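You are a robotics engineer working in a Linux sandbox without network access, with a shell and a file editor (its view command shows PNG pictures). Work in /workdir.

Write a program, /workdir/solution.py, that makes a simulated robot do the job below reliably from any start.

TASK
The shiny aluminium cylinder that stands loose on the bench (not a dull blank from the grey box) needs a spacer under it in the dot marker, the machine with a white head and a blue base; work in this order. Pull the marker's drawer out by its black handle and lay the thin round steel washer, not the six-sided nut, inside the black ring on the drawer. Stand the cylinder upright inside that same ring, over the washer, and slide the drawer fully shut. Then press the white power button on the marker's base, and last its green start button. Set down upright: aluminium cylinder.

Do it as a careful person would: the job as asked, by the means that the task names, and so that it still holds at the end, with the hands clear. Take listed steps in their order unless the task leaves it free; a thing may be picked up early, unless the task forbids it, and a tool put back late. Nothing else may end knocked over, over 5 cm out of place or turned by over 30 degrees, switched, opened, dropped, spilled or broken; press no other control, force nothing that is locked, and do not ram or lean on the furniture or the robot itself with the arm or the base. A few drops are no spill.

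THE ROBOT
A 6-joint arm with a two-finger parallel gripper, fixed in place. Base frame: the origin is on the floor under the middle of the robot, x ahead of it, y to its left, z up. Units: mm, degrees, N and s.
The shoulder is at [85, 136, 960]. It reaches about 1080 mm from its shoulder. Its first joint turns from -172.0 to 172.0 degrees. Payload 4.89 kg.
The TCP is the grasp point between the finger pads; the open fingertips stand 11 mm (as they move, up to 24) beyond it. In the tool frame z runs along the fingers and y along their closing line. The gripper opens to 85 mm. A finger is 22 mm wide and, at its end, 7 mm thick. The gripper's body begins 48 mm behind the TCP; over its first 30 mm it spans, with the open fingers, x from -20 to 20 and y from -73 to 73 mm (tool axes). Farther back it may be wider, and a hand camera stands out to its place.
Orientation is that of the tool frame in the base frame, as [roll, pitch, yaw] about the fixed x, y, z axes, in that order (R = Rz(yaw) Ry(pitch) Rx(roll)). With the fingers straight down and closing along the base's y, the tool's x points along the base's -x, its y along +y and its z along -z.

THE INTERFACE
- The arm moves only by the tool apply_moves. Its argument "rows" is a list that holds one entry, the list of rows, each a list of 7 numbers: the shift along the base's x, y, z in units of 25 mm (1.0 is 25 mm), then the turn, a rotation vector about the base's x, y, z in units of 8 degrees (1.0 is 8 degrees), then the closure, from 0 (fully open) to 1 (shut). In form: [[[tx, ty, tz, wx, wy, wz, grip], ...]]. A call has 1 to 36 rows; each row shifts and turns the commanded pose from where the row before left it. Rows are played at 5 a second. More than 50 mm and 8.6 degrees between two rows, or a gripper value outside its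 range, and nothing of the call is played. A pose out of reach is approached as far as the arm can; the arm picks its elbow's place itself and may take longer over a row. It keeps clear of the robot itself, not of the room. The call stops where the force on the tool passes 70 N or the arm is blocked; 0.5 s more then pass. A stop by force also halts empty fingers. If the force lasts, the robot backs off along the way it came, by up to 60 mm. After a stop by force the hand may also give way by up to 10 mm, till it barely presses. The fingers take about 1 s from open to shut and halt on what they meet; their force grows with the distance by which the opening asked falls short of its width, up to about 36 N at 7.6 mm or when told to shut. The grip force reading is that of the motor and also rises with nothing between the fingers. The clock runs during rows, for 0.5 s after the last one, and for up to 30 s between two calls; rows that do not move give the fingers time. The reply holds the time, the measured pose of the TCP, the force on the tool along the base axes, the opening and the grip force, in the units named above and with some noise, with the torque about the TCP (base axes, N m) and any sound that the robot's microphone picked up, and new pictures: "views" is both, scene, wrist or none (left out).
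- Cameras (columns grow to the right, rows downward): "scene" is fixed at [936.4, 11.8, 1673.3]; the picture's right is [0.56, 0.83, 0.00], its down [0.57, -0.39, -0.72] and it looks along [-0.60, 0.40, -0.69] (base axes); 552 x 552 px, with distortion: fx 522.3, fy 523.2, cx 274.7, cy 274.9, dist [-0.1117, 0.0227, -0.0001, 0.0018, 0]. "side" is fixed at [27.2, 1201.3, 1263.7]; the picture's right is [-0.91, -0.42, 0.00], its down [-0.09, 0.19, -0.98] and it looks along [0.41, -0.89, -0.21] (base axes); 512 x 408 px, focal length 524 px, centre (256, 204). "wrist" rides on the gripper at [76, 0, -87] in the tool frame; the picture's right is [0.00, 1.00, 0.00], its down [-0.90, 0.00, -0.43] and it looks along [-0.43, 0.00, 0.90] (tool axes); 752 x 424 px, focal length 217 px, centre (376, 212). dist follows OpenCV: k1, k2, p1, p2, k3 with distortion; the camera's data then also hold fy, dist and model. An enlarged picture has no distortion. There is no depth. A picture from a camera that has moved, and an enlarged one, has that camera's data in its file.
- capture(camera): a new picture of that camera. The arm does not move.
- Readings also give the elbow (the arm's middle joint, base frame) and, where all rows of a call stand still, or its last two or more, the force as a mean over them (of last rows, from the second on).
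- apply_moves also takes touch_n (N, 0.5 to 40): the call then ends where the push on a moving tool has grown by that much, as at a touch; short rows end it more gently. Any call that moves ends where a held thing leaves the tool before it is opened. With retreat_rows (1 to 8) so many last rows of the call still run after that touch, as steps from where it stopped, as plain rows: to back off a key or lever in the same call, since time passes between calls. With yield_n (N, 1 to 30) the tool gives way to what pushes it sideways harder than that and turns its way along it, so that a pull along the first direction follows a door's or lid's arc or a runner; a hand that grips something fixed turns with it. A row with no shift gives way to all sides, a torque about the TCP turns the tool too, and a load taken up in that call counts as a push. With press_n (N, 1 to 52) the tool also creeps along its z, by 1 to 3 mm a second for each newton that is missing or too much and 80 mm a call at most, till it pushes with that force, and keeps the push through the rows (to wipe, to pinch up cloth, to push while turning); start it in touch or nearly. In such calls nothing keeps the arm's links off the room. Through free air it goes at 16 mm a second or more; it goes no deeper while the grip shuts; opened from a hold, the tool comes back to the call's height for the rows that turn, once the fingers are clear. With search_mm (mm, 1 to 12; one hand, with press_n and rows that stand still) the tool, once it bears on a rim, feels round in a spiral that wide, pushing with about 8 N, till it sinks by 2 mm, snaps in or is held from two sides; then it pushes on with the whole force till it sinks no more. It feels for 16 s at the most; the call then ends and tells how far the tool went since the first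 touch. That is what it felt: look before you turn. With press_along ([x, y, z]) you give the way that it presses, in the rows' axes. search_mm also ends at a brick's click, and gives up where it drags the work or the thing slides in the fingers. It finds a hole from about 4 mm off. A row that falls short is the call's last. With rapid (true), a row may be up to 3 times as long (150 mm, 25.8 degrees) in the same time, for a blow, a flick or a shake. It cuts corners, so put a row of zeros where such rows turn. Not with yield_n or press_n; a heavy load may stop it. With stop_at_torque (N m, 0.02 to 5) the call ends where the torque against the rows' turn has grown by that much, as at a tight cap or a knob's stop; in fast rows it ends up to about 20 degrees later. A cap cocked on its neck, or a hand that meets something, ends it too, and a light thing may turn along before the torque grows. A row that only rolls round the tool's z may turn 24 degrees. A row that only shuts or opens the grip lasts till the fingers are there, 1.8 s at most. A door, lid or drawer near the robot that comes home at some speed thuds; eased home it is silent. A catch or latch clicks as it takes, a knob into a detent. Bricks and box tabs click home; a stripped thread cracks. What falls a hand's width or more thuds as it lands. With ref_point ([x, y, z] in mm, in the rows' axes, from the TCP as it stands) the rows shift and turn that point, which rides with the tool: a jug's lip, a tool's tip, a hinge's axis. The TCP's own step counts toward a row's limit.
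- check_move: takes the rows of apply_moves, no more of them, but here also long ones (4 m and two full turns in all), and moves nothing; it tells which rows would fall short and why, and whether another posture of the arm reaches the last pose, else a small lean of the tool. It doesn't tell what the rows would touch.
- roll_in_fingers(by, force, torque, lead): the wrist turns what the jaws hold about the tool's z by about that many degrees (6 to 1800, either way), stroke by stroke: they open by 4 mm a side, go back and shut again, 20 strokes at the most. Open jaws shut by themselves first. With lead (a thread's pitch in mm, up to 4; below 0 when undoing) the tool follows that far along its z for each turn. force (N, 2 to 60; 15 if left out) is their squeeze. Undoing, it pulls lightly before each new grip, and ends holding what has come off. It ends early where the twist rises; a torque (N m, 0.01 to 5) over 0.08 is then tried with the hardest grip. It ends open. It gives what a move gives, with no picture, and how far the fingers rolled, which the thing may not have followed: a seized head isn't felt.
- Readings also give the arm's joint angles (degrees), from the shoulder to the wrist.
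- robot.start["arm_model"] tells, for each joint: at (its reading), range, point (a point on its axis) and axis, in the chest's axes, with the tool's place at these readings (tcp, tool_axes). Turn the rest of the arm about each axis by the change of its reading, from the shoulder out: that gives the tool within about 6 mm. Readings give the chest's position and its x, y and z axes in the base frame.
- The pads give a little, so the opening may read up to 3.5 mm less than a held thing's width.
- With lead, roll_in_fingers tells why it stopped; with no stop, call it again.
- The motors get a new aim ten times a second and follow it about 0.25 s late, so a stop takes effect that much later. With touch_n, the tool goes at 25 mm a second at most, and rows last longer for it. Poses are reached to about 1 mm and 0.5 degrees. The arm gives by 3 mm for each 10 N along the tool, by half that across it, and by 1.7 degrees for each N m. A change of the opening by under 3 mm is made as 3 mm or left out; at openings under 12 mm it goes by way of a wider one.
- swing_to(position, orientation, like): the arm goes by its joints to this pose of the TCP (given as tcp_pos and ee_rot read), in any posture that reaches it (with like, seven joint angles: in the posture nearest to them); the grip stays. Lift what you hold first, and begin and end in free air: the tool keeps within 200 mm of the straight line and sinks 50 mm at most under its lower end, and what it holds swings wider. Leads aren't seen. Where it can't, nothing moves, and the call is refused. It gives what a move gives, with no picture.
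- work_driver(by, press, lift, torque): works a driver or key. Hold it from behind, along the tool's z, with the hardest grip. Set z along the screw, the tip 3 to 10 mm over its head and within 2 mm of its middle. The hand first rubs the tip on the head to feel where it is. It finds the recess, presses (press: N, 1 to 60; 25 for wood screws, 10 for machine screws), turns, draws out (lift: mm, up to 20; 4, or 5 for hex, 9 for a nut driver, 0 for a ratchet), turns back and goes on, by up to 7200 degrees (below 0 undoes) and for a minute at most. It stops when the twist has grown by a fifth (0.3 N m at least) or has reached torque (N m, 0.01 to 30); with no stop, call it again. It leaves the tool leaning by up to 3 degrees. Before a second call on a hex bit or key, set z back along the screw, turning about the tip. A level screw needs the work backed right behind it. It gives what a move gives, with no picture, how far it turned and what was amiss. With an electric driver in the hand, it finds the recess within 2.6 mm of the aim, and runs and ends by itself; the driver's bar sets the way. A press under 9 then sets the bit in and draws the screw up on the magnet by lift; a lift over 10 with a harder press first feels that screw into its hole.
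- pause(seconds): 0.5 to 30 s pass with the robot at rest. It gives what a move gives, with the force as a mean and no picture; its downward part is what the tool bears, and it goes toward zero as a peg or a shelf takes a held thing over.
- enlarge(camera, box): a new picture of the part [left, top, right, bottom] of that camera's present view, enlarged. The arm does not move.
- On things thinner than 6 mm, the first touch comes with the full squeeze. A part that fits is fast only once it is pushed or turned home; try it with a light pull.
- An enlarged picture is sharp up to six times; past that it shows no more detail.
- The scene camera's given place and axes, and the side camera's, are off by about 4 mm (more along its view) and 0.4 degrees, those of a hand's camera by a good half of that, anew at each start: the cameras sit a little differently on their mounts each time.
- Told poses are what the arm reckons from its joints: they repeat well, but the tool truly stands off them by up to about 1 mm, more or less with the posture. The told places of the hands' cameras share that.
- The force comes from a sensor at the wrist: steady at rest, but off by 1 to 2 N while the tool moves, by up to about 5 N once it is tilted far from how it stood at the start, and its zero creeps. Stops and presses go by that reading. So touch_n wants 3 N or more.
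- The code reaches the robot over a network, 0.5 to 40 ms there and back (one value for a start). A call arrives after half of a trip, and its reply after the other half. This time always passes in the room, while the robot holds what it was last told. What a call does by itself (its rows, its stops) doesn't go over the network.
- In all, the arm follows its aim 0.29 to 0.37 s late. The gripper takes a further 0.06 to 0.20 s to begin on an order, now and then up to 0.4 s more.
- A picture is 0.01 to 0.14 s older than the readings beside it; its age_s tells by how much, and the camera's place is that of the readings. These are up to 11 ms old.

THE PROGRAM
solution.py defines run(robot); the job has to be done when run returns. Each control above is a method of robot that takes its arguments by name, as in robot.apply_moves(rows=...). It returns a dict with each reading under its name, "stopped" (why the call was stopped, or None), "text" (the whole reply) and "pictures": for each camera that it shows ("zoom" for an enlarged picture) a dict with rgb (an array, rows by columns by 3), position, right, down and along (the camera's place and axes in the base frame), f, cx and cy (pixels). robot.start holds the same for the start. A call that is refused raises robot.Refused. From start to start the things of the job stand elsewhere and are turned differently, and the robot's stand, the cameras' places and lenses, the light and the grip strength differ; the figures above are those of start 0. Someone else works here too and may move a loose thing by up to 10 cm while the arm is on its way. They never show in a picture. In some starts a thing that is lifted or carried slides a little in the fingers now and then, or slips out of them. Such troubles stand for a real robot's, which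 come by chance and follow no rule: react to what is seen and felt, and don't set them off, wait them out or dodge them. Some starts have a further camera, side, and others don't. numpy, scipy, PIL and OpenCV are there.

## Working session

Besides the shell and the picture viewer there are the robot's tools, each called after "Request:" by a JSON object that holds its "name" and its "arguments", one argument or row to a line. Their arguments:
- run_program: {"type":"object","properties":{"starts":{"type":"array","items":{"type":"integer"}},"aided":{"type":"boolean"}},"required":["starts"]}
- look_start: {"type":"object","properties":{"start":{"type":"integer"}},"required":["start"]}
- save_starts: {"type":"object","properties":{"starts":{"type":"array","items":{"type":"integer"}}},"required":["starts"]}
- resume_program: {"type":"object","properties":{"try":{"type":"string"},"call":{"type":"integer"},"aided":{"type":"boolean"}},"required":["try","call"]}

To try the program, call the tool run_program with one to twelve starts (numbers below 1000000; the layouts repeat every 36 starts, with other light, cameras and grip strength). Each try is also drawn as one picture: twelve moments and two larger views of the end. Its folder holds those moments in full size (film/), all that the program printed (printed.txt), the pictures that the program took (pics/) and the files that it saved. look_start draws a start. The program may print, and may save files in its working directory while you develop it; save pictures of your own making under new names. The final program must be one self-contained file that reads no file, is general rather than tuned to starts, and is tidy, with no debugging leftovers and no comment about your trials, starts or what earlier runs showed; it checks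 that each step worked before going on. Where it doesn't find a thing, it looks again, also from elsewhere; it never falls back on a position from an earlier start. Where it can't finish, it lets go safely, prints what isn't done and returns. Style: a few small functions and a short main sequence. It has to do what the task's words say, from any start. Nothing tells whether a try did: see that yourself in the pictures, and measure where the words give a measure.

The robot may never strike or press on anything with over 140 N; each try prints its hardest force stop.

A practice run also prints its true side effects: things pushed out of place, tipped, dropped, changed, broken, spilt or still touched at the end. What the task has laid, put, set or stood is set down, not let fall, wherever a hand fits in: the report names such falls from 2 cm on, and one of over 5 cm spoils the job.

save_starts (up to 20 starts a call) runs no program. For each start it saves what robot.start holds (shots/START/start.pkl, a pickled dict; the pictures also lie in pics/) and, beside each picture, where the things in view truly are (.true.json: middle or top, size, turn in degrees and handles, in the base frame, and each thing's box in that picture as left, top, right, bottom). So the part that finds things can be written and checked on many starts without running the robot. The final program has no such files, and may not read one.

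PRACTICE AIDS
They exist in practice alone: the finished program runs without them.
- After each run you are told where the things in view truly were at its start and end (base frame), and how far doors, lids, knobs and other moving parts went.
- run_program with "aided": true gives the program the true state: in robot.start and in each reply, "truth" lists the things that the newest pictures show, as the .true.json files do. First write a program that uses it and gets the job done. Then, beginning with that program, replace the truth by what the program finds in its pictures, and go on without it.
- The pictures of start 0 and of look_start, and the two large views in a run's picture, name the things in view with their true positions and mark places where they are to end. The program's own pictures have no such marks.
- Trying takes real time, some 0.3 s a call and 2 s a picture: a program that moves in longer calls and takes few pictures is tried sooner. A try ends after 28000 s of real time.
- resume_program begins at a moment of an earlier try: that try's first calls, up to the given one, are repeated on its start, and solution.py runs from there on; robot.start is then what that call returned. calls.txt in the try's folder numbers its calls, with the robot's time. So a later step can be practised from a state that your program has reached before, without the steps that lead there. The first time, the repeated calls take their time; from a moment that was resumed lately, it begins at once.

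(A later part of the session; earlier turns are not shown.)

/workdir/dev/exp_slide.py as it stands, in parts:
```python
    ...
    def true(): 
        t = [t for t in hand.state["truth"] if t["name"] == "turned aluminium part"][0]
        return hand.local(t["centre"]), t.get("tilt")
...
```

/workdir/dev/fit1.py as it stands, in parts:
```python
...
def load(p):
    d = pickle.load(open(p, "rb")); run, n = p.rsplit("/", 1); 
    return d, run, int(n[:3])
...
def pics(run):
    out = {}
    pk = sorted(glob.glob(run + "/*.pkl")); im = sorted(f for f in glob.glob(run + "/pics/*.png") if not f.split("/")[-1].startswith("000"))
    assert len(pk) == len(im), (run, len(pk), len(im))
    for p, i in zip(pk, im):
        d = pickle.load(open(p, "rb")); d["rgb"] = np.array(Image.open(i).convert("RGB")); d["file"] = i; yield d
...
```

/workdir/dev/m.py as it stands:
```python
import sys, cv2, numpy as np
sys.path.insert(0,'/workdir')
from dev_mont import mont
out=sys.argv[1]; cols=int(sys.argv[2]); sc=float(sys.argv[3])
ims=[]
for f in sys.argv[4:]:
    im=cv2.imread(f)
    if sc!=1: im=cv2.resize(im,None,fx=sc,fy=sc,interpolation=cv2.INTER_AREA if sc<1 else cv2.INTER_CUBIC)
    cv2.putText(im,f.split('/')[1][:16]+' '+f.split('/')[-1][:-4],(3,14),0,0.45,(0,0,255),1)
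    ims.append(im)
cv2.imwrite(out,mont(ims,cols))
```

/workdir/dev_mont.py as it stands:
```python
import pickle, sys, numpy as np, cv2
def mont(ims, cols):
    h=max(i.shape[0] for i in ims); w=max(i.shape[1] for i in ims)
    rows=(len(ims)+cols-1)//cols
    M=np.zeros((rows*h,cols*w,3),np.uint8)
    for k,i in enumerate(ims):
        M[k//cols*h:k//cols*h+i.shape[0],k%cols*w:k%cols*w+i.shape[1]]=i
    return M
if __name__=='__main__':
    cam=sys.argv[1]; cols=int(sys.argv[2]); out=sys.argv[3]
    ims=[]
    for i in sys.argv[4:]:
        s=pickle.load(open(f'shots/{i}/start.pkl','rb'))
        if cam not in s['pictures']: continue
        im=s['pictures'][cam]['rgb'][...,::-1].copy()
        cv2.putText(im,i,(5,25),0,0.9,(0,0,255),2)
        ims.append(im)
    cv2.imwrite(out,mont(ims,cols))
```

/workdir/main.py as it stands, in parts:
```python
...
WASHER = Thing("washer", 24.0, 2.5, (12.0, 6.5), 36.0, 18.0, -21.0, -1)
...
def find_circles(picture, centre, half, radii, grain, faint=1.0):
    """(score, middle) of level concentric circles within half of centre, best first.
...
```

Request:
{"name": "run_program", "arguments": {
  "starts": [1,2,3,4,5,8,11,12,13,15,16,17],
  "aided": true
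}}

```text
start 1: the program ran to its end; ended at 47 s after 34 calls; force stops 0; side effects: part is still touched; picture: runs/013_start1/film.png
truly, at the start (base frame, mm): marker drawer middle [601.0, 629.0, 939.0], slid to 0.0 (shut 0.0, open 160.0); washer middle [597.0, 280.0, 901.0], turned 25.0 degrees; marker nest top [636.0, 665.0, 944.0], turned 45.0 degrees; turned aluminium part middle [328.0, 621.0, 934.0], turned 140.0 degrees; marker power button middle [470.0, 654.0, 935.0], slid to -0.0 (shut 0.0, open 4.0); marker start button middle [626.0, 499.0, 935.0], slid to -0.0 (shut 0.0, open 4.0)
truly, at the end (base frame, mm): marker drawer middle [601.0, 629.0, 939.0], slid to 0.0 (shut 0.0, open 160.0); washer middle [597.0, 280.0, 901.0], turned 25.0 degrees; marker nest top [636.0, 665.0, 944.0], turned 45.0 degrees; turned aluminium part middle [368.0, 610.0, 956.0], turned 140.0 degrees; marker power button middle [470.0, 654.0, 935.0], slid to -0.0 (shut 0.0, open 4.0); marker start button middle [626.0, 499.0, 935.0], slid to -0.0 (shut 0.0, open 4.0); marking stylus middle [636.0, 665.0, 1052.0], slid to -0.0 (shut 0.0, open 24.0); nut middle [738.0, 393.0, 904.0], turned 45.0 degrees
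truly, parts that move: marker drawer slides from 0 (shut) to 160 (open) mm: 0 at the start, 0 to 0 on the way, 0 at the end; marker power button slides from 0 (shut) to 4 (open) mm: -0 at the start, -0 to -0 on the way, -0 at the end; marker start button slides from 0 (shut) to 4 (open) mm: -0 at the start, -0 to -0 on the way, -0 at the end; marking stylus slides from 0 (shut) to 24 (open) mm: -0 at the start, -0 to -0 on the way, -0 at the end
1.4000000000000021 [ -0.2   0.9 -14.9] 0 64.8

start 2: the program ran to its end; ended at 49 s after 34 calls; force stops 0; side effects: part is still touched; picture: runs/013_start2/film.png
truly, at the start (base frame, mm): marker drawer middle [601.0, 629.0, 939.0], slid to 0.0 (shut 0.0, open 160.0); washer middle [619.0, 307.0, 901.0], turned 159.0 degrees; marker nest top [637.0, 665.0, 944.0], turned 45.0 degrees; turned aluminium part middle [277.0, 573.0, 934.0], turned -133.0 degrees; marker power button middle [470.0, 654.0, 935.0], slid to -0.0 (shut 0.0, open 4.0); marker start button middle [626.0, 498.0, 935.0], slid to -0.0 (shut 0.0, open 4.0)
truly, at the end (base frame, mm): marker drawer middle [601.0, 629.0, 939.0], slid to 0.0 (shut 0.0, open 160.0); washer middle [619.0, 307.0, 901.0], turned 159.0 degrees; marker nest top [637.0, 665.0, 944.0], turned 45.0 degrees; turned aluminium part middle [370.0, 609.0, 956.0], turned -132.0 degrees; marker power button middle [470.0, 654.0, 935.0], slid to -0.0 (shut 0.0, open 4.0); marker start button middle [626.0, 498.0, 935.0], slid to -0.0 (shut 0.0, open 4.0); nut middle [671.0, 388.0, 904.0], turned 45.0 degrees; left side bench drawer middle [688.0, 411.0, 777.0], slid to 0.0 (shut 0.0, open 425.0)
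truly, parts that move: marker drawer slides from 0 (shut) to 160 (open) mm: 0 at the start, 0 to 0 on the way, 0 at the end; marker power button slides from 0 (shut) to 4 (open) mm: -0 at the start, -0 to -0 on the way, -0 at the end; marker start button slides from 0 (shut) to 4 (open) mm: -0 at the start, -0 to -0 on the way, -0 at the end; left side bench drawer slides from 0 (shut) to 425 (open) mm: 0 at the start, 0 to 0 on the way, 0 at the end
1.1999999999999993 [  0.4   0.5 -14.9] 0 64.8

start 3: the program ran to its end; ended at 43 s after 34 calls; force stops 0; side effects: part is still touched; picture: runs/013_start3/film.png
truly, at the start (base frame, mm): marker drawer middle [636.0, 594.0, 939.0], slid to 0.0 (shut 0.0, open 160.0); washer middle [645.0, 233.0, 901.0], turned 89.0 degrees; marker nest top [672.0, 629.0, 944.0], turned 45.0 degrees; turned aluminium part middle [411.0, 558.0, 934.0], turned 41.0 degrees; marker power button middle [506.0, 619.0, 935.0], slid to -0.0 (shut 0.0, open 4.0); marker start button middle [661.0, 463.0, 935.0], slid to -0.0 (shut 0.0, open 4.0)
truly, at the end (base frame, mm): marker drawer middle [636.0, 594.0, 939.0], slid to 0.0 (shut 0.0, open 160.0); washer middle [645.0, 233.0, 901.0], turned 89.0 degrees; marker nest top [672.0, 629.0, 944.0], turned 45.0 degrees; turned aluminium part middle [404.0, 576.0, 956.0], turned 42.0 degrees; marker power button middle [506.0, 619.0, 935.0], slid to -0.0 (shut 0.0, open 4.0); marker start button middle [661.0, 463.0, 935.0], slid to -0.0 (shut 0.0, open 4.0); nut middle [714.0, 418.0, 904.0], turned 45.0 degrees; left side bench drawer middle [723.0, 375.0, 777.0], slid to 0.0 (shut 0.0, open 425.0)
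truly, parts that move: marker drawer slides from 0 (shut) to 160 (open) mm: 0 at the start, 0 to 0 on the way, 0 at the end; marker power button slides from 0 (shut) to 4 (open) mm: -0 at the start, -0 to -0 on the way, -0 at the end; marker start button slides from 0 (shut) to 4 (open) mm: -0 at the start, -0 to -0 on the way, -0 at the end; left side bench drawer slides from 0 (shut) to 425 (open) mm: 0 at the start, 0 to 0 on the way, 0 at the end
1.2000000000000028 [  0.3  -0.6 -14.5] 0 64.8

start 4: the program ran to its end; ended at 53 s after 38 calls; force stops 0; side effects: part is still touched; picture: runs/013_start4/film.png
truly, at the start (base frame, mm): marker drawer middle [601.0, 558.0, 939.0], slid to 0.0 (shut 0.0, open 160.0); washer middle [578.0, 259.0, 901.0], turned 122.0 degrees; marker nest top [637.0, 594.0, 944.0], turned 45.0 degrees; turned aluminium part middle [286.0, 526.0, 934.0], turned 45.0 degrees; marker power button middle [470.0, 583.0, 935.0], slid to -0.0 (shut 0.0, open 4.0); marker start button middle [626.0, 428.0, 935.0], slid to -0.0 (shut 0.0, open 4.0)
truly, at the end (base frame, mm): marker drawer middle [601.0, 558.0, 939.0], slid to 0.0 (shut 0.0, open 160.0); washer middle [578.0, 259.0, 901.0], turned 122.0 degrees; marker nest top [637.0, 594.0, 944.0], turned 45.0 degrees; turned aluminium part middle [370.0, 542.0, 955.0], turned 45.0 degrees; marker power button middle [470.0, 583.0, 935.0], slid to -0.0 (shut 0.0, open 4.0); marker start button middle [626.0, 428.0, 935.0], slid to -0.0 (shut 0.0, open 4.0); marking stylus middle [637.0, 594.0, 1052.0], slid to -0.0 (shut 0.0, open 24.0); nut middle [653.0, 300.0, 904.0], turned 45.0 degrees
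truly, parts that move: marker drawer slides from 0 (shut) to 160 (open) mm: 0 at the start, 0 to 0 on the way, 0 at the end; marker power button slides from 0 (shut) to 4 (open) mm: -0 at the start, -0 to -0 on the way, -0 at the end; marker start button slides from 0 (shut) to 4 (open) mm: -0 at the start, -0 to -0 on the way, -0 at the end; marking stylus slides from 0 (shut) to 24 (open) mm: -0 at the start, -0 to -0 on the way, -0 at the end
1.2000000000000028 [  0.1  -0.4 -14.6] 1 64.4

start 5: the program ran to its end; ended at 44 s after 34 calls; force stops 0; side effects: part is still touched; picture: runs/013_start5/film.png
truly, at the start (base frame, mm): marker drawer middle [530.0, 629.0, 939.0], slid to 0.0 (shut 0.0, open 160.0); washer middle [575.0, 365.0, 901.0], turned 169.0 degrees; marker nest top [566.0, 665.0, 944.0], turned 45.0 degrees; turned aluminium part middle [260.0, 624.0, 934.0], turned -140.0 degrees; marker power button middle [400.0, 654.0, 935.0], slid to -0.0 (shut 0.0, open 4.0); marker start button middle [555.0, 498.0, 935.0], slid to -0.0 (shut 0.0, open 4.0); bench scale tare button middle [699.0, 183.0, 919.0], slid to -0.0 (shut 0.0, open 2.0)
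truly, at the end (base frame, mm): marker drawer middle [530.0, 629.0, 939.0], slid to 0.0 (shut 0.0, open 160.0); washer middle [575.0, 365.0, 901.0], turned 169.0 degrees; marker nest top [566.0, 665.0, 944.0], turned 45.0 degrees; turned aluminium part middle [297.0, 612.0, 957.0], turned -140.0 degrees; marker power button middle [400.0, 654.0, 935.0], slid to -0.0 (shut 0.0, open 4.0); marker start button middle [555.0, 498.0, 935.0], slid to -0.0 (shut 0.0, open 4.0); left side bench drawer middle [617.0, 411.0, 777.0], slid to 0.0 (shut 0.0, open 425.0); nut middle [701.0, 488.0, 904.0], turned 45.0 degrees
truly, parts that move: marker drawer slides from 0 (shut) to 160 (open) mm: 0 at the start, 0 to 0 on the way, 0 at the end; marker power button slides from 0 (shut) to 4 (open) mm: -0 at the start, -0 to -0 on the way, -0 at the end; marker start button slides from 0 (shut) to 4 (open) mm: -0 at the start, -0 to -0 on the way, -0 at the end; bench scale tare button slides from 0 (shut) to 2 (open) mm: -0 at the start, -0 to -0 on the way, -0 at the end; left side bench drawer slides from 0 (shut) to 425 (open) mm: 0 at the start, 0 to 0 on the way, 0 at the end
1.1999999999999993 [  0.9   0.1 -15.4] 0 64.7

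start 8: the program ran to its end; ended at 50 s after 42 calls; force stops 0; side effects: part is still touched; picture: runs/013_start8/film.png
truly, at the start (base frame, mm): marker drawer middle [636.0, 664.0, 939.0], slid to 0.0 (shut 0.0, open 160.0); washer middle [508.0, 394.0, 901.0], turned -7.0 degrees; marker nest top [672.0, 700.0, 944.0], turned 45.0 degrees; turned aluminium part middle [364.0, 568.0, 934.0], turned 130.0 degrees; marker power button middle [506.0, 689.0, 935.0], slid to -0.0 (shut 0.0, open 4.0); marker start button middle [661.0, 534.0, 935.0], slid to -0.0 (shut 0.0, open 4.0)
truly, at the end (base frame, mm): marker drawer middle [636.0, 664.0, 939.0], slid to 0.0 (shut 0.0, open 160.0); washer middle [508.0, 394.0, 901.0], turned -7.0 degrees; marker nest top [672.0, 700.0, 944.0], turned 45.0 degrees; turned aluminium part middle [407.0, 645.0, 956.0], turned 131.0 degrees; marker power button middle [506.0, 689.0, 935.0], slid to -0.0 (shut 0.0, open 4.0); marker start button middle [661.0, 534.0, 935.0], slid to -0.0 (shut 0.0, open 4.0); marking stylus middle [672.0, 700.0, 1052.0], slid to -0.0 (shut 0.0, open 24.0); nut middle [718.0, 435.0, 904.0], turned 45.0 degrees
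truly, parts that move: marker drawer slides from 0 (shut) to 160 (open) mm: 0 at the start, 0 to 0 on the way, 0 at the end; marker power button slides from 0 (shut) to 4 (open) mm: -0 at the start, -0 to -0 on the way, -0 at the end; marker start button slides from 0 (shut) to 4 (open) mm: -0 at the start, -0 to -0 on the way, -0 at the end; marking stylus slides from 0 (shut) to 24 (open) mm: -0 at the start, -0 to -0 on the way, -0 at the end
1.3000000000000007 [ -0.1  -0.1 -14.8] 0 64.8

start 11: the program ran to its end; ended at 49 s after 34 calls; force stops 0; side effects: part is still touched; picture: runs/013_start11/film.png
truly, at the start (base frame, mm): marker drawer middle [636.0, 594.0, 939.0], slid to 0.0 (shut 0.0, open 160.0); washer middle [668.0, 282.0, 901.0], turned 145.0 degrees; marker nest top [672.0, 629.0, 944.0], turned 45.0 degrees; turned aluminium part middle [338.0, 626.0, 934.0], turned -138.0 degrees; marker power button middle [506.0, 619.0, 935.0], slid to -0.0 (shut 0.0, open 4.0); marker start button middle [661.0, 463.0, 935.0], slid to -0.0 (shut 0.0, open 4.0)
truly, at the end (base frame, mm): marker drawer middle [636.0, 594.0, 939.0], slid to 0.0 (shut 0.0, open 160.0); washer middle [668.0, 282.0, 901.0], turned 145.0 degrees; marker nest top [672.0, 629.0, 944.0], turned 45.0 degrees; turned aluminium part middle [403.0, 574.0, 955.0], turned -137.0 degrees; marker power button middle [506.0, 619.0, 935.0], slid to -0.0 (shut 0.0, open 4.0); marker start button middle [661.0, 463.0, 935.0], slid to -0.0 (shut 0.0, open 4.0); marking stylus middle [672.0, 629.0, 1052.0], slid to -0.0 (shut 0.0, open 24.0); nut middle [800.0, 446.0, 904.0], turned 45.0 degrees
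truly, parts that move: marker drawer slides from 0 (shut) to 160 (open) mm: 0 at the start, 0 to 0 on the way, 0 at the end; marker power button slides from 0 (shut) to 4 (open) mm: -0 at the start, -0 to -0 on the way, -0 at the end; marker start button slides from 0 (shut) to 4 (open) mm: -0 at the start, -0 to -0 on the way, -0 at the end; marking stylus slides from 0 (shut) to 24 (open) mm: -0 at the start, -0 to -0 on the way, -0 at the end
1.2000000000000028 [ -0.3   0.6 -15.1] 1 64.8

start 12: the program ran to its end; ended at 23 s after 19 calls; force stops 0; side effects: none; picture: runs/013_start12/film.png
truly, at the start (base frame, mm): marker drawer middle [601.0, 629.0, 939.0], slid to 0.0 (shut 0.0, open 160.0); washer middle [610.0, 313.0, 901.0], turned -173.0 degrees; marker nest top [637.0, 665.0, 944.0], turned 45.0 degrees; turned aluminium part middle [305.0, 685.0, 934.0], turned 45.0 degrees; marker power button middle [470.0, 654.0, 935.0], slid to -0.0 (shut 0.0, open 4.0); marker start button middle [626.0, 498.0, 935.0], slid to -0.0 (shut 0.0, open 4.0)
truly, at the end (base frame, mm): marker drawer middle [601.0, 629.0, 939.0], slid to 0.0 (shut 0.0, open 160.0); washer middle [610.0, 313.0, 901.0], turned -173.0 degrees; marker nest top [637.0, 665.0, 944.0], turned 45.0 degrees; turned aluminium part middle [368.0, 609.0, 934.0], turned 45.0 degrees; marker power button middle [470.0, 654.0, 935.0], slid to -0.0 (shut 0.0, open 4.0); marker start button middle [626.0, 498.0, 935.0], slid to -0.0 (shut 0.0, open 4.0); marking stylus middle [637.0, 665.0, 1052.0], slid to -0.0 (shut 0.0, open 24.0); nut middle [673.0, 459.0, 904.0], turned 45.0 degrees; left side bench drawer middle [688.0, 411.0, 777.0], slid to 0.0 (shut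 0.0, open 425.0)
truly, parts that move: marker drawer slides from 0 (shut) to 160 (open) mm: 0 at the start, 0 to 0 on the way, 0 at the end; marker power button slides from 0 (shut) to 4 (open) mm: -0 at the start, -0 to -0 on the way, -0 at the end; marker start button slides from 0 (shut) to 4 (open) mm: -0 at the start, -0 to -0 on the way, -0 at the end; marking stylus slides from 0 (shut) to 24 (open) mm: -0 at the start, -0 to -0 on the way, -0 at the end; left side bench drawer slides from 0 (shut) to 425 (open) mm: 0 at the start, 0 to 0 on the way, 0 at the end
1.1999999999999993 [ -0.1  -0.2 -15.4] 1 64.3
3.1000000000000014 [  2.    0.4 -39.3] 0 64.3
4.5 [  1.4   0.1 -81. ] 0 50.6
stopped in row 4: the held thing left the tool; the commande [-227.3  149.6   -9.7] 0 None

start 13: the program ran to its end; ended at 49 s after 34 calls; force stops 0; side effects: part is still touched; picture: runs/013_start13/film.png
truly, at the start (base frame, mm): marker drawer middle [601.0, 629.0, 939.0], slid to 0.0 (shut 0.0, open 160.0); washer middle [595.0, 271.0, 901.0], turned -133.0 degrees; marker nest top [637.0, 665.0, 944.0], turned 45.0 degrees; turned aluminium part middle [315.0, 675.0, 934.0], turned 45.0 degrees; marker power button middle [470.0, 654.0, 935.0], slid to -0.0 (shut 0.0, open 4.0); marker start button middle [626.0, 498.0, 935.0], slid to -0.0 (shut 0.0, open 4.0)
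truly, at the end (base frame, mm): marker drawer middle [601.0, 629.0, 939.0], slid to 0.0 (shut 0.0, open 160.0); washer middle [595.0, 271.0, 901.0], turned -133.0 degrees; marker nest top [637.0, 665.0, 944.0], turned 45.0 degrees; turned aluminium part middle [367.0, 610.0, 934.0], turned 45.0 degrees; marker power button middle [470.0, 654.0, 935.0], slid to -0.0 (shut 0.0, open 4.0); marker start button middle [626.0, 498.0, 935.0], slid to -0.0 (shut 0.0, open 4.0); marking stylus middle [637.0, 665.0, 1052.0], slid to -0.0 (shut 0.0, open 24.0); nut middle [682.0, 449.0, 904.0], turned 45.0 degrees; left side bench drawer middle [688.0, 411.0, 777.0], slid to 0.0 (shut 0.0, open 425.0)
truly, parts that move: marker drawer slides from 0 (shut) to 160 (open) mm: 0 at the start, 0 to 0 on the way, 0 at the end; marker power button slides from 0 (shut) to 4 (open) mm: -0 at the start, -0 to -0 on the way, -0 at the end; marker start button slides from 0 (shut) to 4 (open) mm: -0 at the start, -0 to -0 on the way, -0 at the end; marking stylus slides from 0 (shut) to 24 (open) mm: -0 at the start, -0 to -0 on the way, -0 at the end; left side bench drawer slides from 0 (shut) to 425 (open) mm: 0 at the start, 0 to 0 on the way, 0 at the end
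1.3000000000000007 [ -0.4   0.1 -15.6] 1 64.4
21.099999999999998 [ -0.6   0.8 -21.3] 0 64.4
25.900000000000002 [  0.1   0.5 -39.7] 0 64.4

start 15: the program ran to its end; ended at 46 s after 34 calls; force stops 0; side effects: part is still touched; picture: runs/013_start15/film.png
truly, at the start (base frame, mm): marker drawer middle [601.0, 629.0, 939.0], slid to 0.0 (shut 0.0, open 160.0); washer middle [622.0, 231.0, 901.0], turned -15.0 degrees; marker nest top [637.0, 665.0, 944.0], turned 45.0 degrees; turned aluminium part middle [337.0, 678.0, 934.0], turned -137.0 degrees; marker power button middle [470.0, 654.0, 935.0], slid to -0.0 (shut 0.0, open 4.0); marker start button middle [626.0, 498.0, 935.0], slid to -0.0 (shut 0.0, open 4.0)
truly, at the end (base frame, mm): marker drawer middle [601.0, 629.0, 939.0], slid to 0.0 (shut 0.0, open 160.0); washer middle [622.0, 231.0, 901.0], turned -15.0 degrees; marker nest top [637.0, 665.0, 944.0], turned 45.0 degrees; turned aluminium part middle [368.0, 613.0, 956.0], turned -139.0 degrees; marker power button middle [470.0, 654.0, 935.0], slid to -0.0 (shut 0.0, open 4.0); marker start button middle [626.0, 498.0, 935.0], slid to -0.0 (shut 0.0, open 4.0); nut middle [661.0, 377.0, 904.0], turned 45.0 degrees; left side bench drawer middle [688.0, 411.0, 777.0], slid to 0.0 (shut 0.0, open 425.0)
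truly, parts that move: marker drawer slides from 0 (shut) to 160 (open) mm: 0 at the start, 0 to 0 on the way, 0 at the end; marker power button slides from 0 (shut) to 4 (open) mm: -0 at the start, -0 to -0 on the way, -0 at the end; marker start button slides from 0 (shut) to 4 (open) mm: -0 at the start, -0 to -0 on the way, -0 at the end; left side bench drawer slides from 0 (shut) to 425 (open) mm: 0 at the start, 0 to 0 on the way, 0 at the end
1.299999999999999 [  0.1   0.4 -14.9] 1 64.8

start 16: the program ran to its end; ended at 53 s after 34 calls; force stops 0; side effects: part is still touched; picture: runs/013_start16/film.png
truly, at the start (base frame, mm): marker drawer middle [636.0, 594.0, 939.0], slid to 0.0 (shut 0.0, open 160.0); washer middle [640.0, 249.0, 901.0], turned -147.0 degrees; marker nest top [672.0, 629.0, 944.0], turned 45.0 degrees; turned aluminium part middle [297.0, 570.0, 934.0], turned 130.0 degrees; marker power button middle [506.0, 619.0, 935.0], slid to -0.0 (shut 0.0, open 4.0); marker start button middle [661.0, 463.0, 935.0], slid to -0.0 (shut 0.0, open 4.0)
truly, at the end (base frame, mm): marker drawer middle [636.0, 594.0, 939.0], slid to 0.0 (shut 0.0, open 160.0); washer middle [640.0, 249.0, 901.0], turned -147.0 degrees; marker nest top [672.0, 629.0, 944.0], turned 45.0 degrees; turned aluminium part middle [408.0, 576.0, 956.0], turned 130.0 degrees; marker power button middle [506.0, 619.0, 935.0], slid to -0.0 (shut 0.0, open 4.0); marker start button middle [661.0, 463.0, 935.0], slid to -0.0 (shut 0.0, open 4.0); marking stylus middle [672.0, 629.0, 1052.0], slid to -0.0 (shut 0.0, open 24.0); nut middle [764.0, 410.0, 904.0], turned 45.0 degrees
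truly, parts that move: marker drawer slides from 0 (shut) to 160 (open) mm: 0 at the start, 0 to 0 on the way, 0 at the end; marker power button slides from 0 (shut) to 4 (open) mm: -0 at the start, -0 to -0 on the way, -0 at the end; marker start button slides from 0 (shut) to 4 (open) mm: -0 at the start, -0 to -0 on the way, -0 at the end; marking stylus slides from 0 (shut) to 24 (open) mm: -0 at the start, -0 to -0 on the way, -0 at the end; left side bench drawer slides from 0 (shut) to 425 (open) mm: 0 at the start, 0 to 0 on the way, 0 at the end
1.2999999999999972 [ -0.3   0.6 -14.7] 1 64.9

start 17: the program ran to its end; ended at 32 s after 25 calls; force stops 0; side effects: none; picture: runs/013_start17/film.png
truly, at the start (base frame, mm): marker drawer middle [601.0, 629.0, 939.0], slid to 0.0 (shut 0.0, open 160.0); washer middle [602.0, 252.0, 901.0], turned 135.0 degrees; marker nest top [637.0, 665.0, 944.0], turned 45.0 degrees; turned aluminium part middle [329.0, 665.0, 934.0], turned 135.0 degrees; marker power button middle [470.0, 654.0, 935.0], slid to -0.0 (shut 0.0, open 4.0); marker start button middle [626.0, 498.0, 935.0], slid to -0.0 (shut 0.0, open 4.0)
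truly, at the end (base frame, mm): marker drawer middle [601.0, 629.0, 939.0], slid to 0.0 (shut 0.0, open 160.0); washer middle [602.0, 252.0, 901.0], turned 135.0 degrees; marker nest top [637.0, 665.0, 944.0], turned 45.0 degrees; turned aluminium part middle [365.0, 607.0, 934.0], turned 134.0 degrees; marker power button middle [470.0, 654.0, 935.0], slid to -0.0 (shut 0.0, open 4.0); marker start button middle [626.0, 498.0, 935.0], slid to -0.0 (shut 0.0, open 4.0); nut middle [740.0, 457.0, 904.0], turned 45.0 degrees; left side bench drawer middle [688.0, 411.0, 777.0], slid to 0.0 (shut 0.0, open 425.0)
truly, parts that move: marker drawer slides from 0 (shut) to 160 (open) mm: 0 at the start, 0 to 0 on the way, 0 at the end; marker power button slides from 0 (shut) to 4 (open) mm: -0 at the start, -0 to -0 on the way, -0 at the end; marker start button slides from 0 (shut) to 4 (open) mm: -0 at the start, -0 to -0 on the way, -0 at the end; left side bench drawer slides from 0 (shut) to 425 (open) mm: 0 at the start, 0 to 0 on the way, 0 at the end
1.299999999999999 [  0.4  -0.8 -14.7] 1 64.8
16.5 [  0.1  -0.7 -83. ] 0 50.3
stopped in row 4: the held thing left the tool; the commande [-227.7  149.5   -9.4] 0 None
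```

```bash
cd /workdir && python - <<'EOF'
import json, glob
d = json.load(open(glob.glob("shots/5/pics/*scene.true.json")[0]))
for t in d["things"]:
    if "nest" in t["name"] or "alumin" in t["name"]: print(t)
EOF
cat > dev/fit2.py <<'EOF'
from fit1 import *
for run in sorted(glob.glob("runs/007_*"))[:6]:
    for d in pics(run):
        if "zoom" in d["who"]:
            t = [v for k, v in d["truth"].items() if "nest" in k][0]["local"]
            row = []
            for r in (45, 44, 36, 35):
                fits = [f[0] for z in np.arange(6, 22, 0.5) if (f := M.find_circles(d, np.array([-160, 0, z]), 8, [r], 0.4))]
                s, p = max(fits, key=lambda f: f[0]); row.append("r%d %.2f %s" % (r, s, p - t))
            print(run[5:], t, *row, sep=" | ")
EOF
PYTHONPATH=dev python dev/fit2.py; python dev/m.py view/a.png 2 1 $(ls runs/007_start{1,2,3,10}/pics/*zoom.png)
```

```text
{'name': 'marker nest', 'top': [566.0, 665.0, 944.0], 'size': [71.0, 71.0], 'yaw': 45.0}
{'name': 'turned aluminium part', 'centre': [260.0, 624.0, 934.0], 'size': [65.0, 65.0, 68.0], 'yaw': -140.0, 'tilt': 0, 'foot_top_z': [900.0, 968.0], 'box': [295, 225, 331, 272]}Traceback (most recent call last):
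  File "/workdir/dev/fit2.py", line 1, in <module>
    from fit1 import *
  File "/workdir/dev/fit1.py", line 1, in <module>
    import sys, glob, pickle, numpy as np, cv2
ModuleNotFoundError: No module named 'cv2'
```

View /workdir/view/a.png

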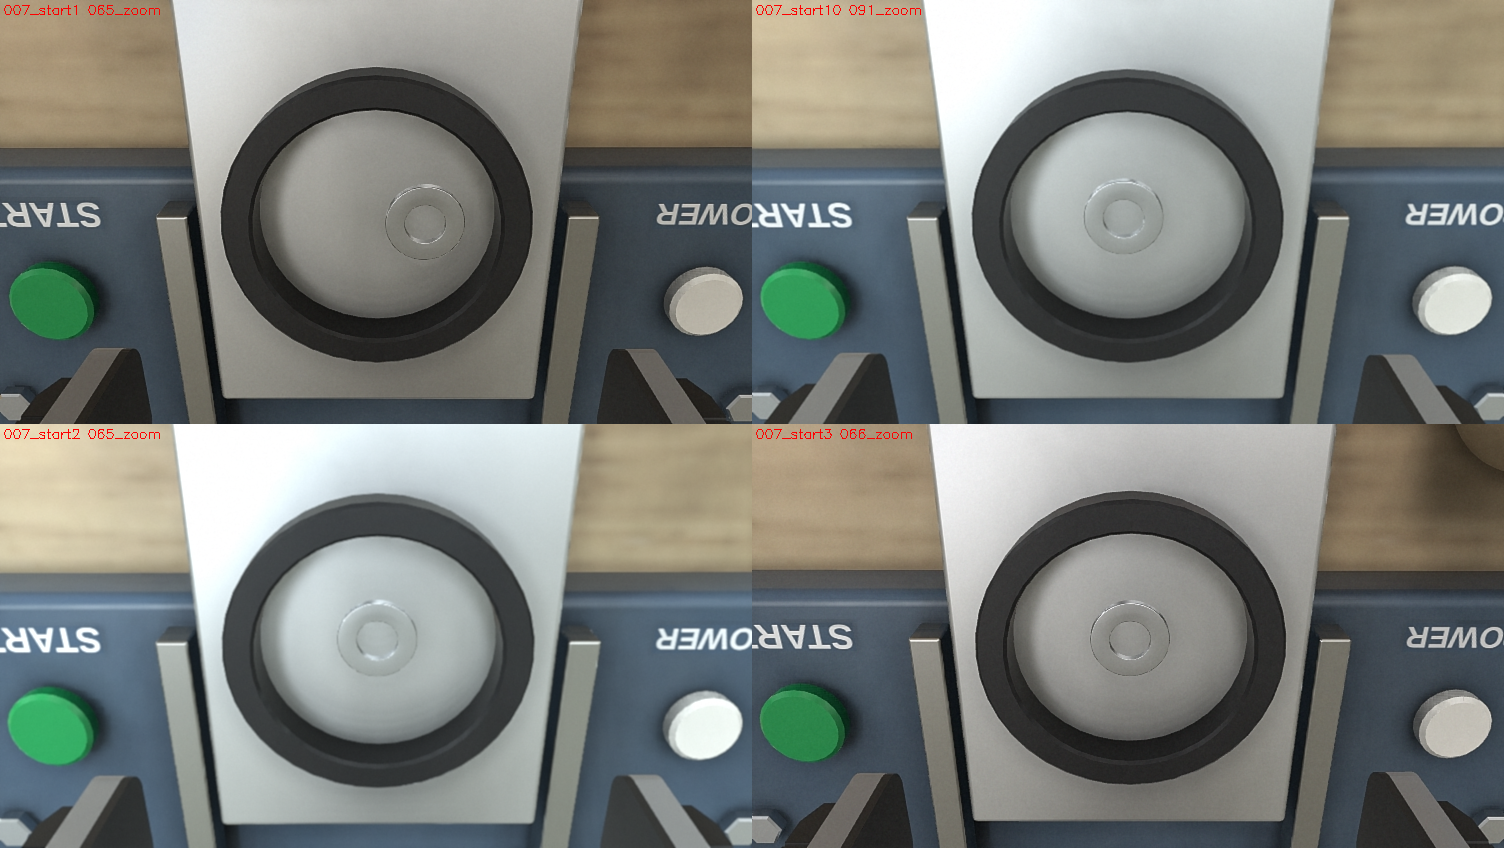

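```bash
cd /workdir && python dev/fit2.py; grep -h -A1 '= inspect_ring' runs/007*/log.txt | grep best_circle; cat > dev/fit3.py <<'EOF'
from fit1 import *
# best score in the ring away from the washer = what an empty ring gives
for run in sorted(glob.glob("runs/00[57]_*")):
    for d in pics(run):
        if "zoom" in d["who"]:
            row = []
            for grain, faint in ((0.3, 0.5), (0.25, 0.25), (0.3, 1.0)):
                f = M.find_circles(d, np.array([-160, 0, 2.5]), 25, M.WASHER.rims, grain, faint)
                f = [x for x in f if np.linalg.norm(x[1][:2] - [-160, 0]) < 25]
                row.append(" ".join("%.2f" % x[0] for x in f[:3]))
            print(run[5:], *row, sep=" | ")
EOF
python dev/fit3.py
```

```text
007_start1 | [-158.7    0.2    0.8] | r45 0.94 [-0.2 -0.4 11.7] | r44 0.95 [-1.7 -0.4 15.2] | r36 0.72 [ 0.8 -0.4 10.2] | r35 0.72 [-1.4 -0.4 15.2]
007_start10 | [-159.6    0.7    0.5] | r45 0.96 [ 0.9 -1.3 12. ] | r44 0.96 [-1.  -1.3 16. ] | r36 0.75 [ 1.6 -1.4 11. ] | r35 0.75 [-0.4 -1.4 15.5]
007_start11 | [-159.9    0.5   -0.4] | r45 0.96 [ 0.8 -0.3 12.9] | r44 0.96 [-1.  -0.3 16.9] | r36 0.72 [ 1.6 -0.3 11.9] | r35 0.72 [-0.4 -0.3 16.4]
007_start2 | [-159.9    1.    -0.5] | r45 0.97 [ 1.6 -0.8 12.5] | r44 0.97 [-0.3 -0.8 16.5] | r36 0.77 [ 2.3 -0.7 11.5] | r35 0.77 [-0.  -0.8 16.5]
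007_start3 | [-160.5   -0.9   -1.2] | r45 0.95 [ 1.3  1.2 13.8] | r44 0.95 [-0.3  1.1 17.2] | r36 0.73 [ 2.   1.2 12.8] | r35 0.73 [ 0.   1.1 17.2]
007_start4 | [-159.9    1.3   -1. ] | r45 0.94 [ 1.5 -1.1 13. ] | r44 0.94 [-0.6 -1.2 17.5] | r36 0.71 [ 1.9 -1.1 12.5] | r35 0.72 [-0.1 -1.2 17. ]
   = best_circle [-156.8   14.6    2.5] score 0.58
   = best_circle [-158.8   -1.7    2.5] score 0.65
   = best_circle [-159.4   -0.4    2.5] score 0.68
   = best_circle [-159.5   -0.     2.5] score 0.65
   = best_circle [-159.4    0.1    2.5] score 0.66
   = best_circle [-159.3   -1.3    2.5] score 0.58
   = best_circle None score 0.00
   = best_circle None score 0.00
   = best_circle None score 0.20
   = best_circle None score 0.20
   = best_circle [-159.9   -0.2    2.5] score 0.56
   = best_circle [-159.2   -0.6    2.5] score 0.59
   = best_circle None score 0.20
   = best_circle None score 0.22
   = best_circle [-159.4   -0.6    2.5] score 0.64
   = best_circle [-158.7   -1.2    2.5] score 0.62
005_start0 | 0.62 0.24 0.23 | 0.66 0.25 0.22 | 0.53
005_start14 | 0.60 0.37 0.28 | 0.68 0.45 0.32 | 0.44
005_start18 | 0.65 0.23 0.23 | 0.70 0.55 0.34 | 0.51
005_start6 | 0.61 0.22 0.21 | 0.65 0.28 0.24 | 0.49
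007_start1 | 0.58 0.25 0.23 | 0.64 0.27 0.26 | 0.46
007_start10 | 0.65 0.23 0.23 | 0.72 0.28 0.25 | 0.53
007_start11 | 0.68 0.24 0.22 | 0.74 0.27 0.27 | 0.57
007_start2 | 0.65 0.25 0.24 | 0.72 0.37 0.28 | 0.52 0.21 0.20
007_start3 | 0.66 0.26 0.24 | 0.70 0.26 0.25 | 0.56
007_start4 | 0.58 0.23 0.23 | 0.60 0.23 0.23 | 0.50
007_start5 |  | 0.20 | 
007_start5 |  | 0.20 0.20 | 
007_start5 | 0.20 | 0.21 0.20 0.20 | 
007_start5 | 0.20 | 0.21 | 
007_start5 | 0.56 0.24 0.22 | 0.60 0.24 0.23 | 0.46
007_start7 | 0.59 0.24 0.22 | 0.63 0.24 0.23 | 0.49
007_start8 | 0.20 | 0.22 0.21 0.21 | 
007_start8 | 0.22 0.21 0.20 | 0.23 0.23 0.20 | 
007_start8 | 0.64 0.25 0.23 | 0.66 0.27 0.26 | 0.54
007_start9 | 0.62 0.25 0.22 | 0.64 0.26 0.25 | 0.52
```

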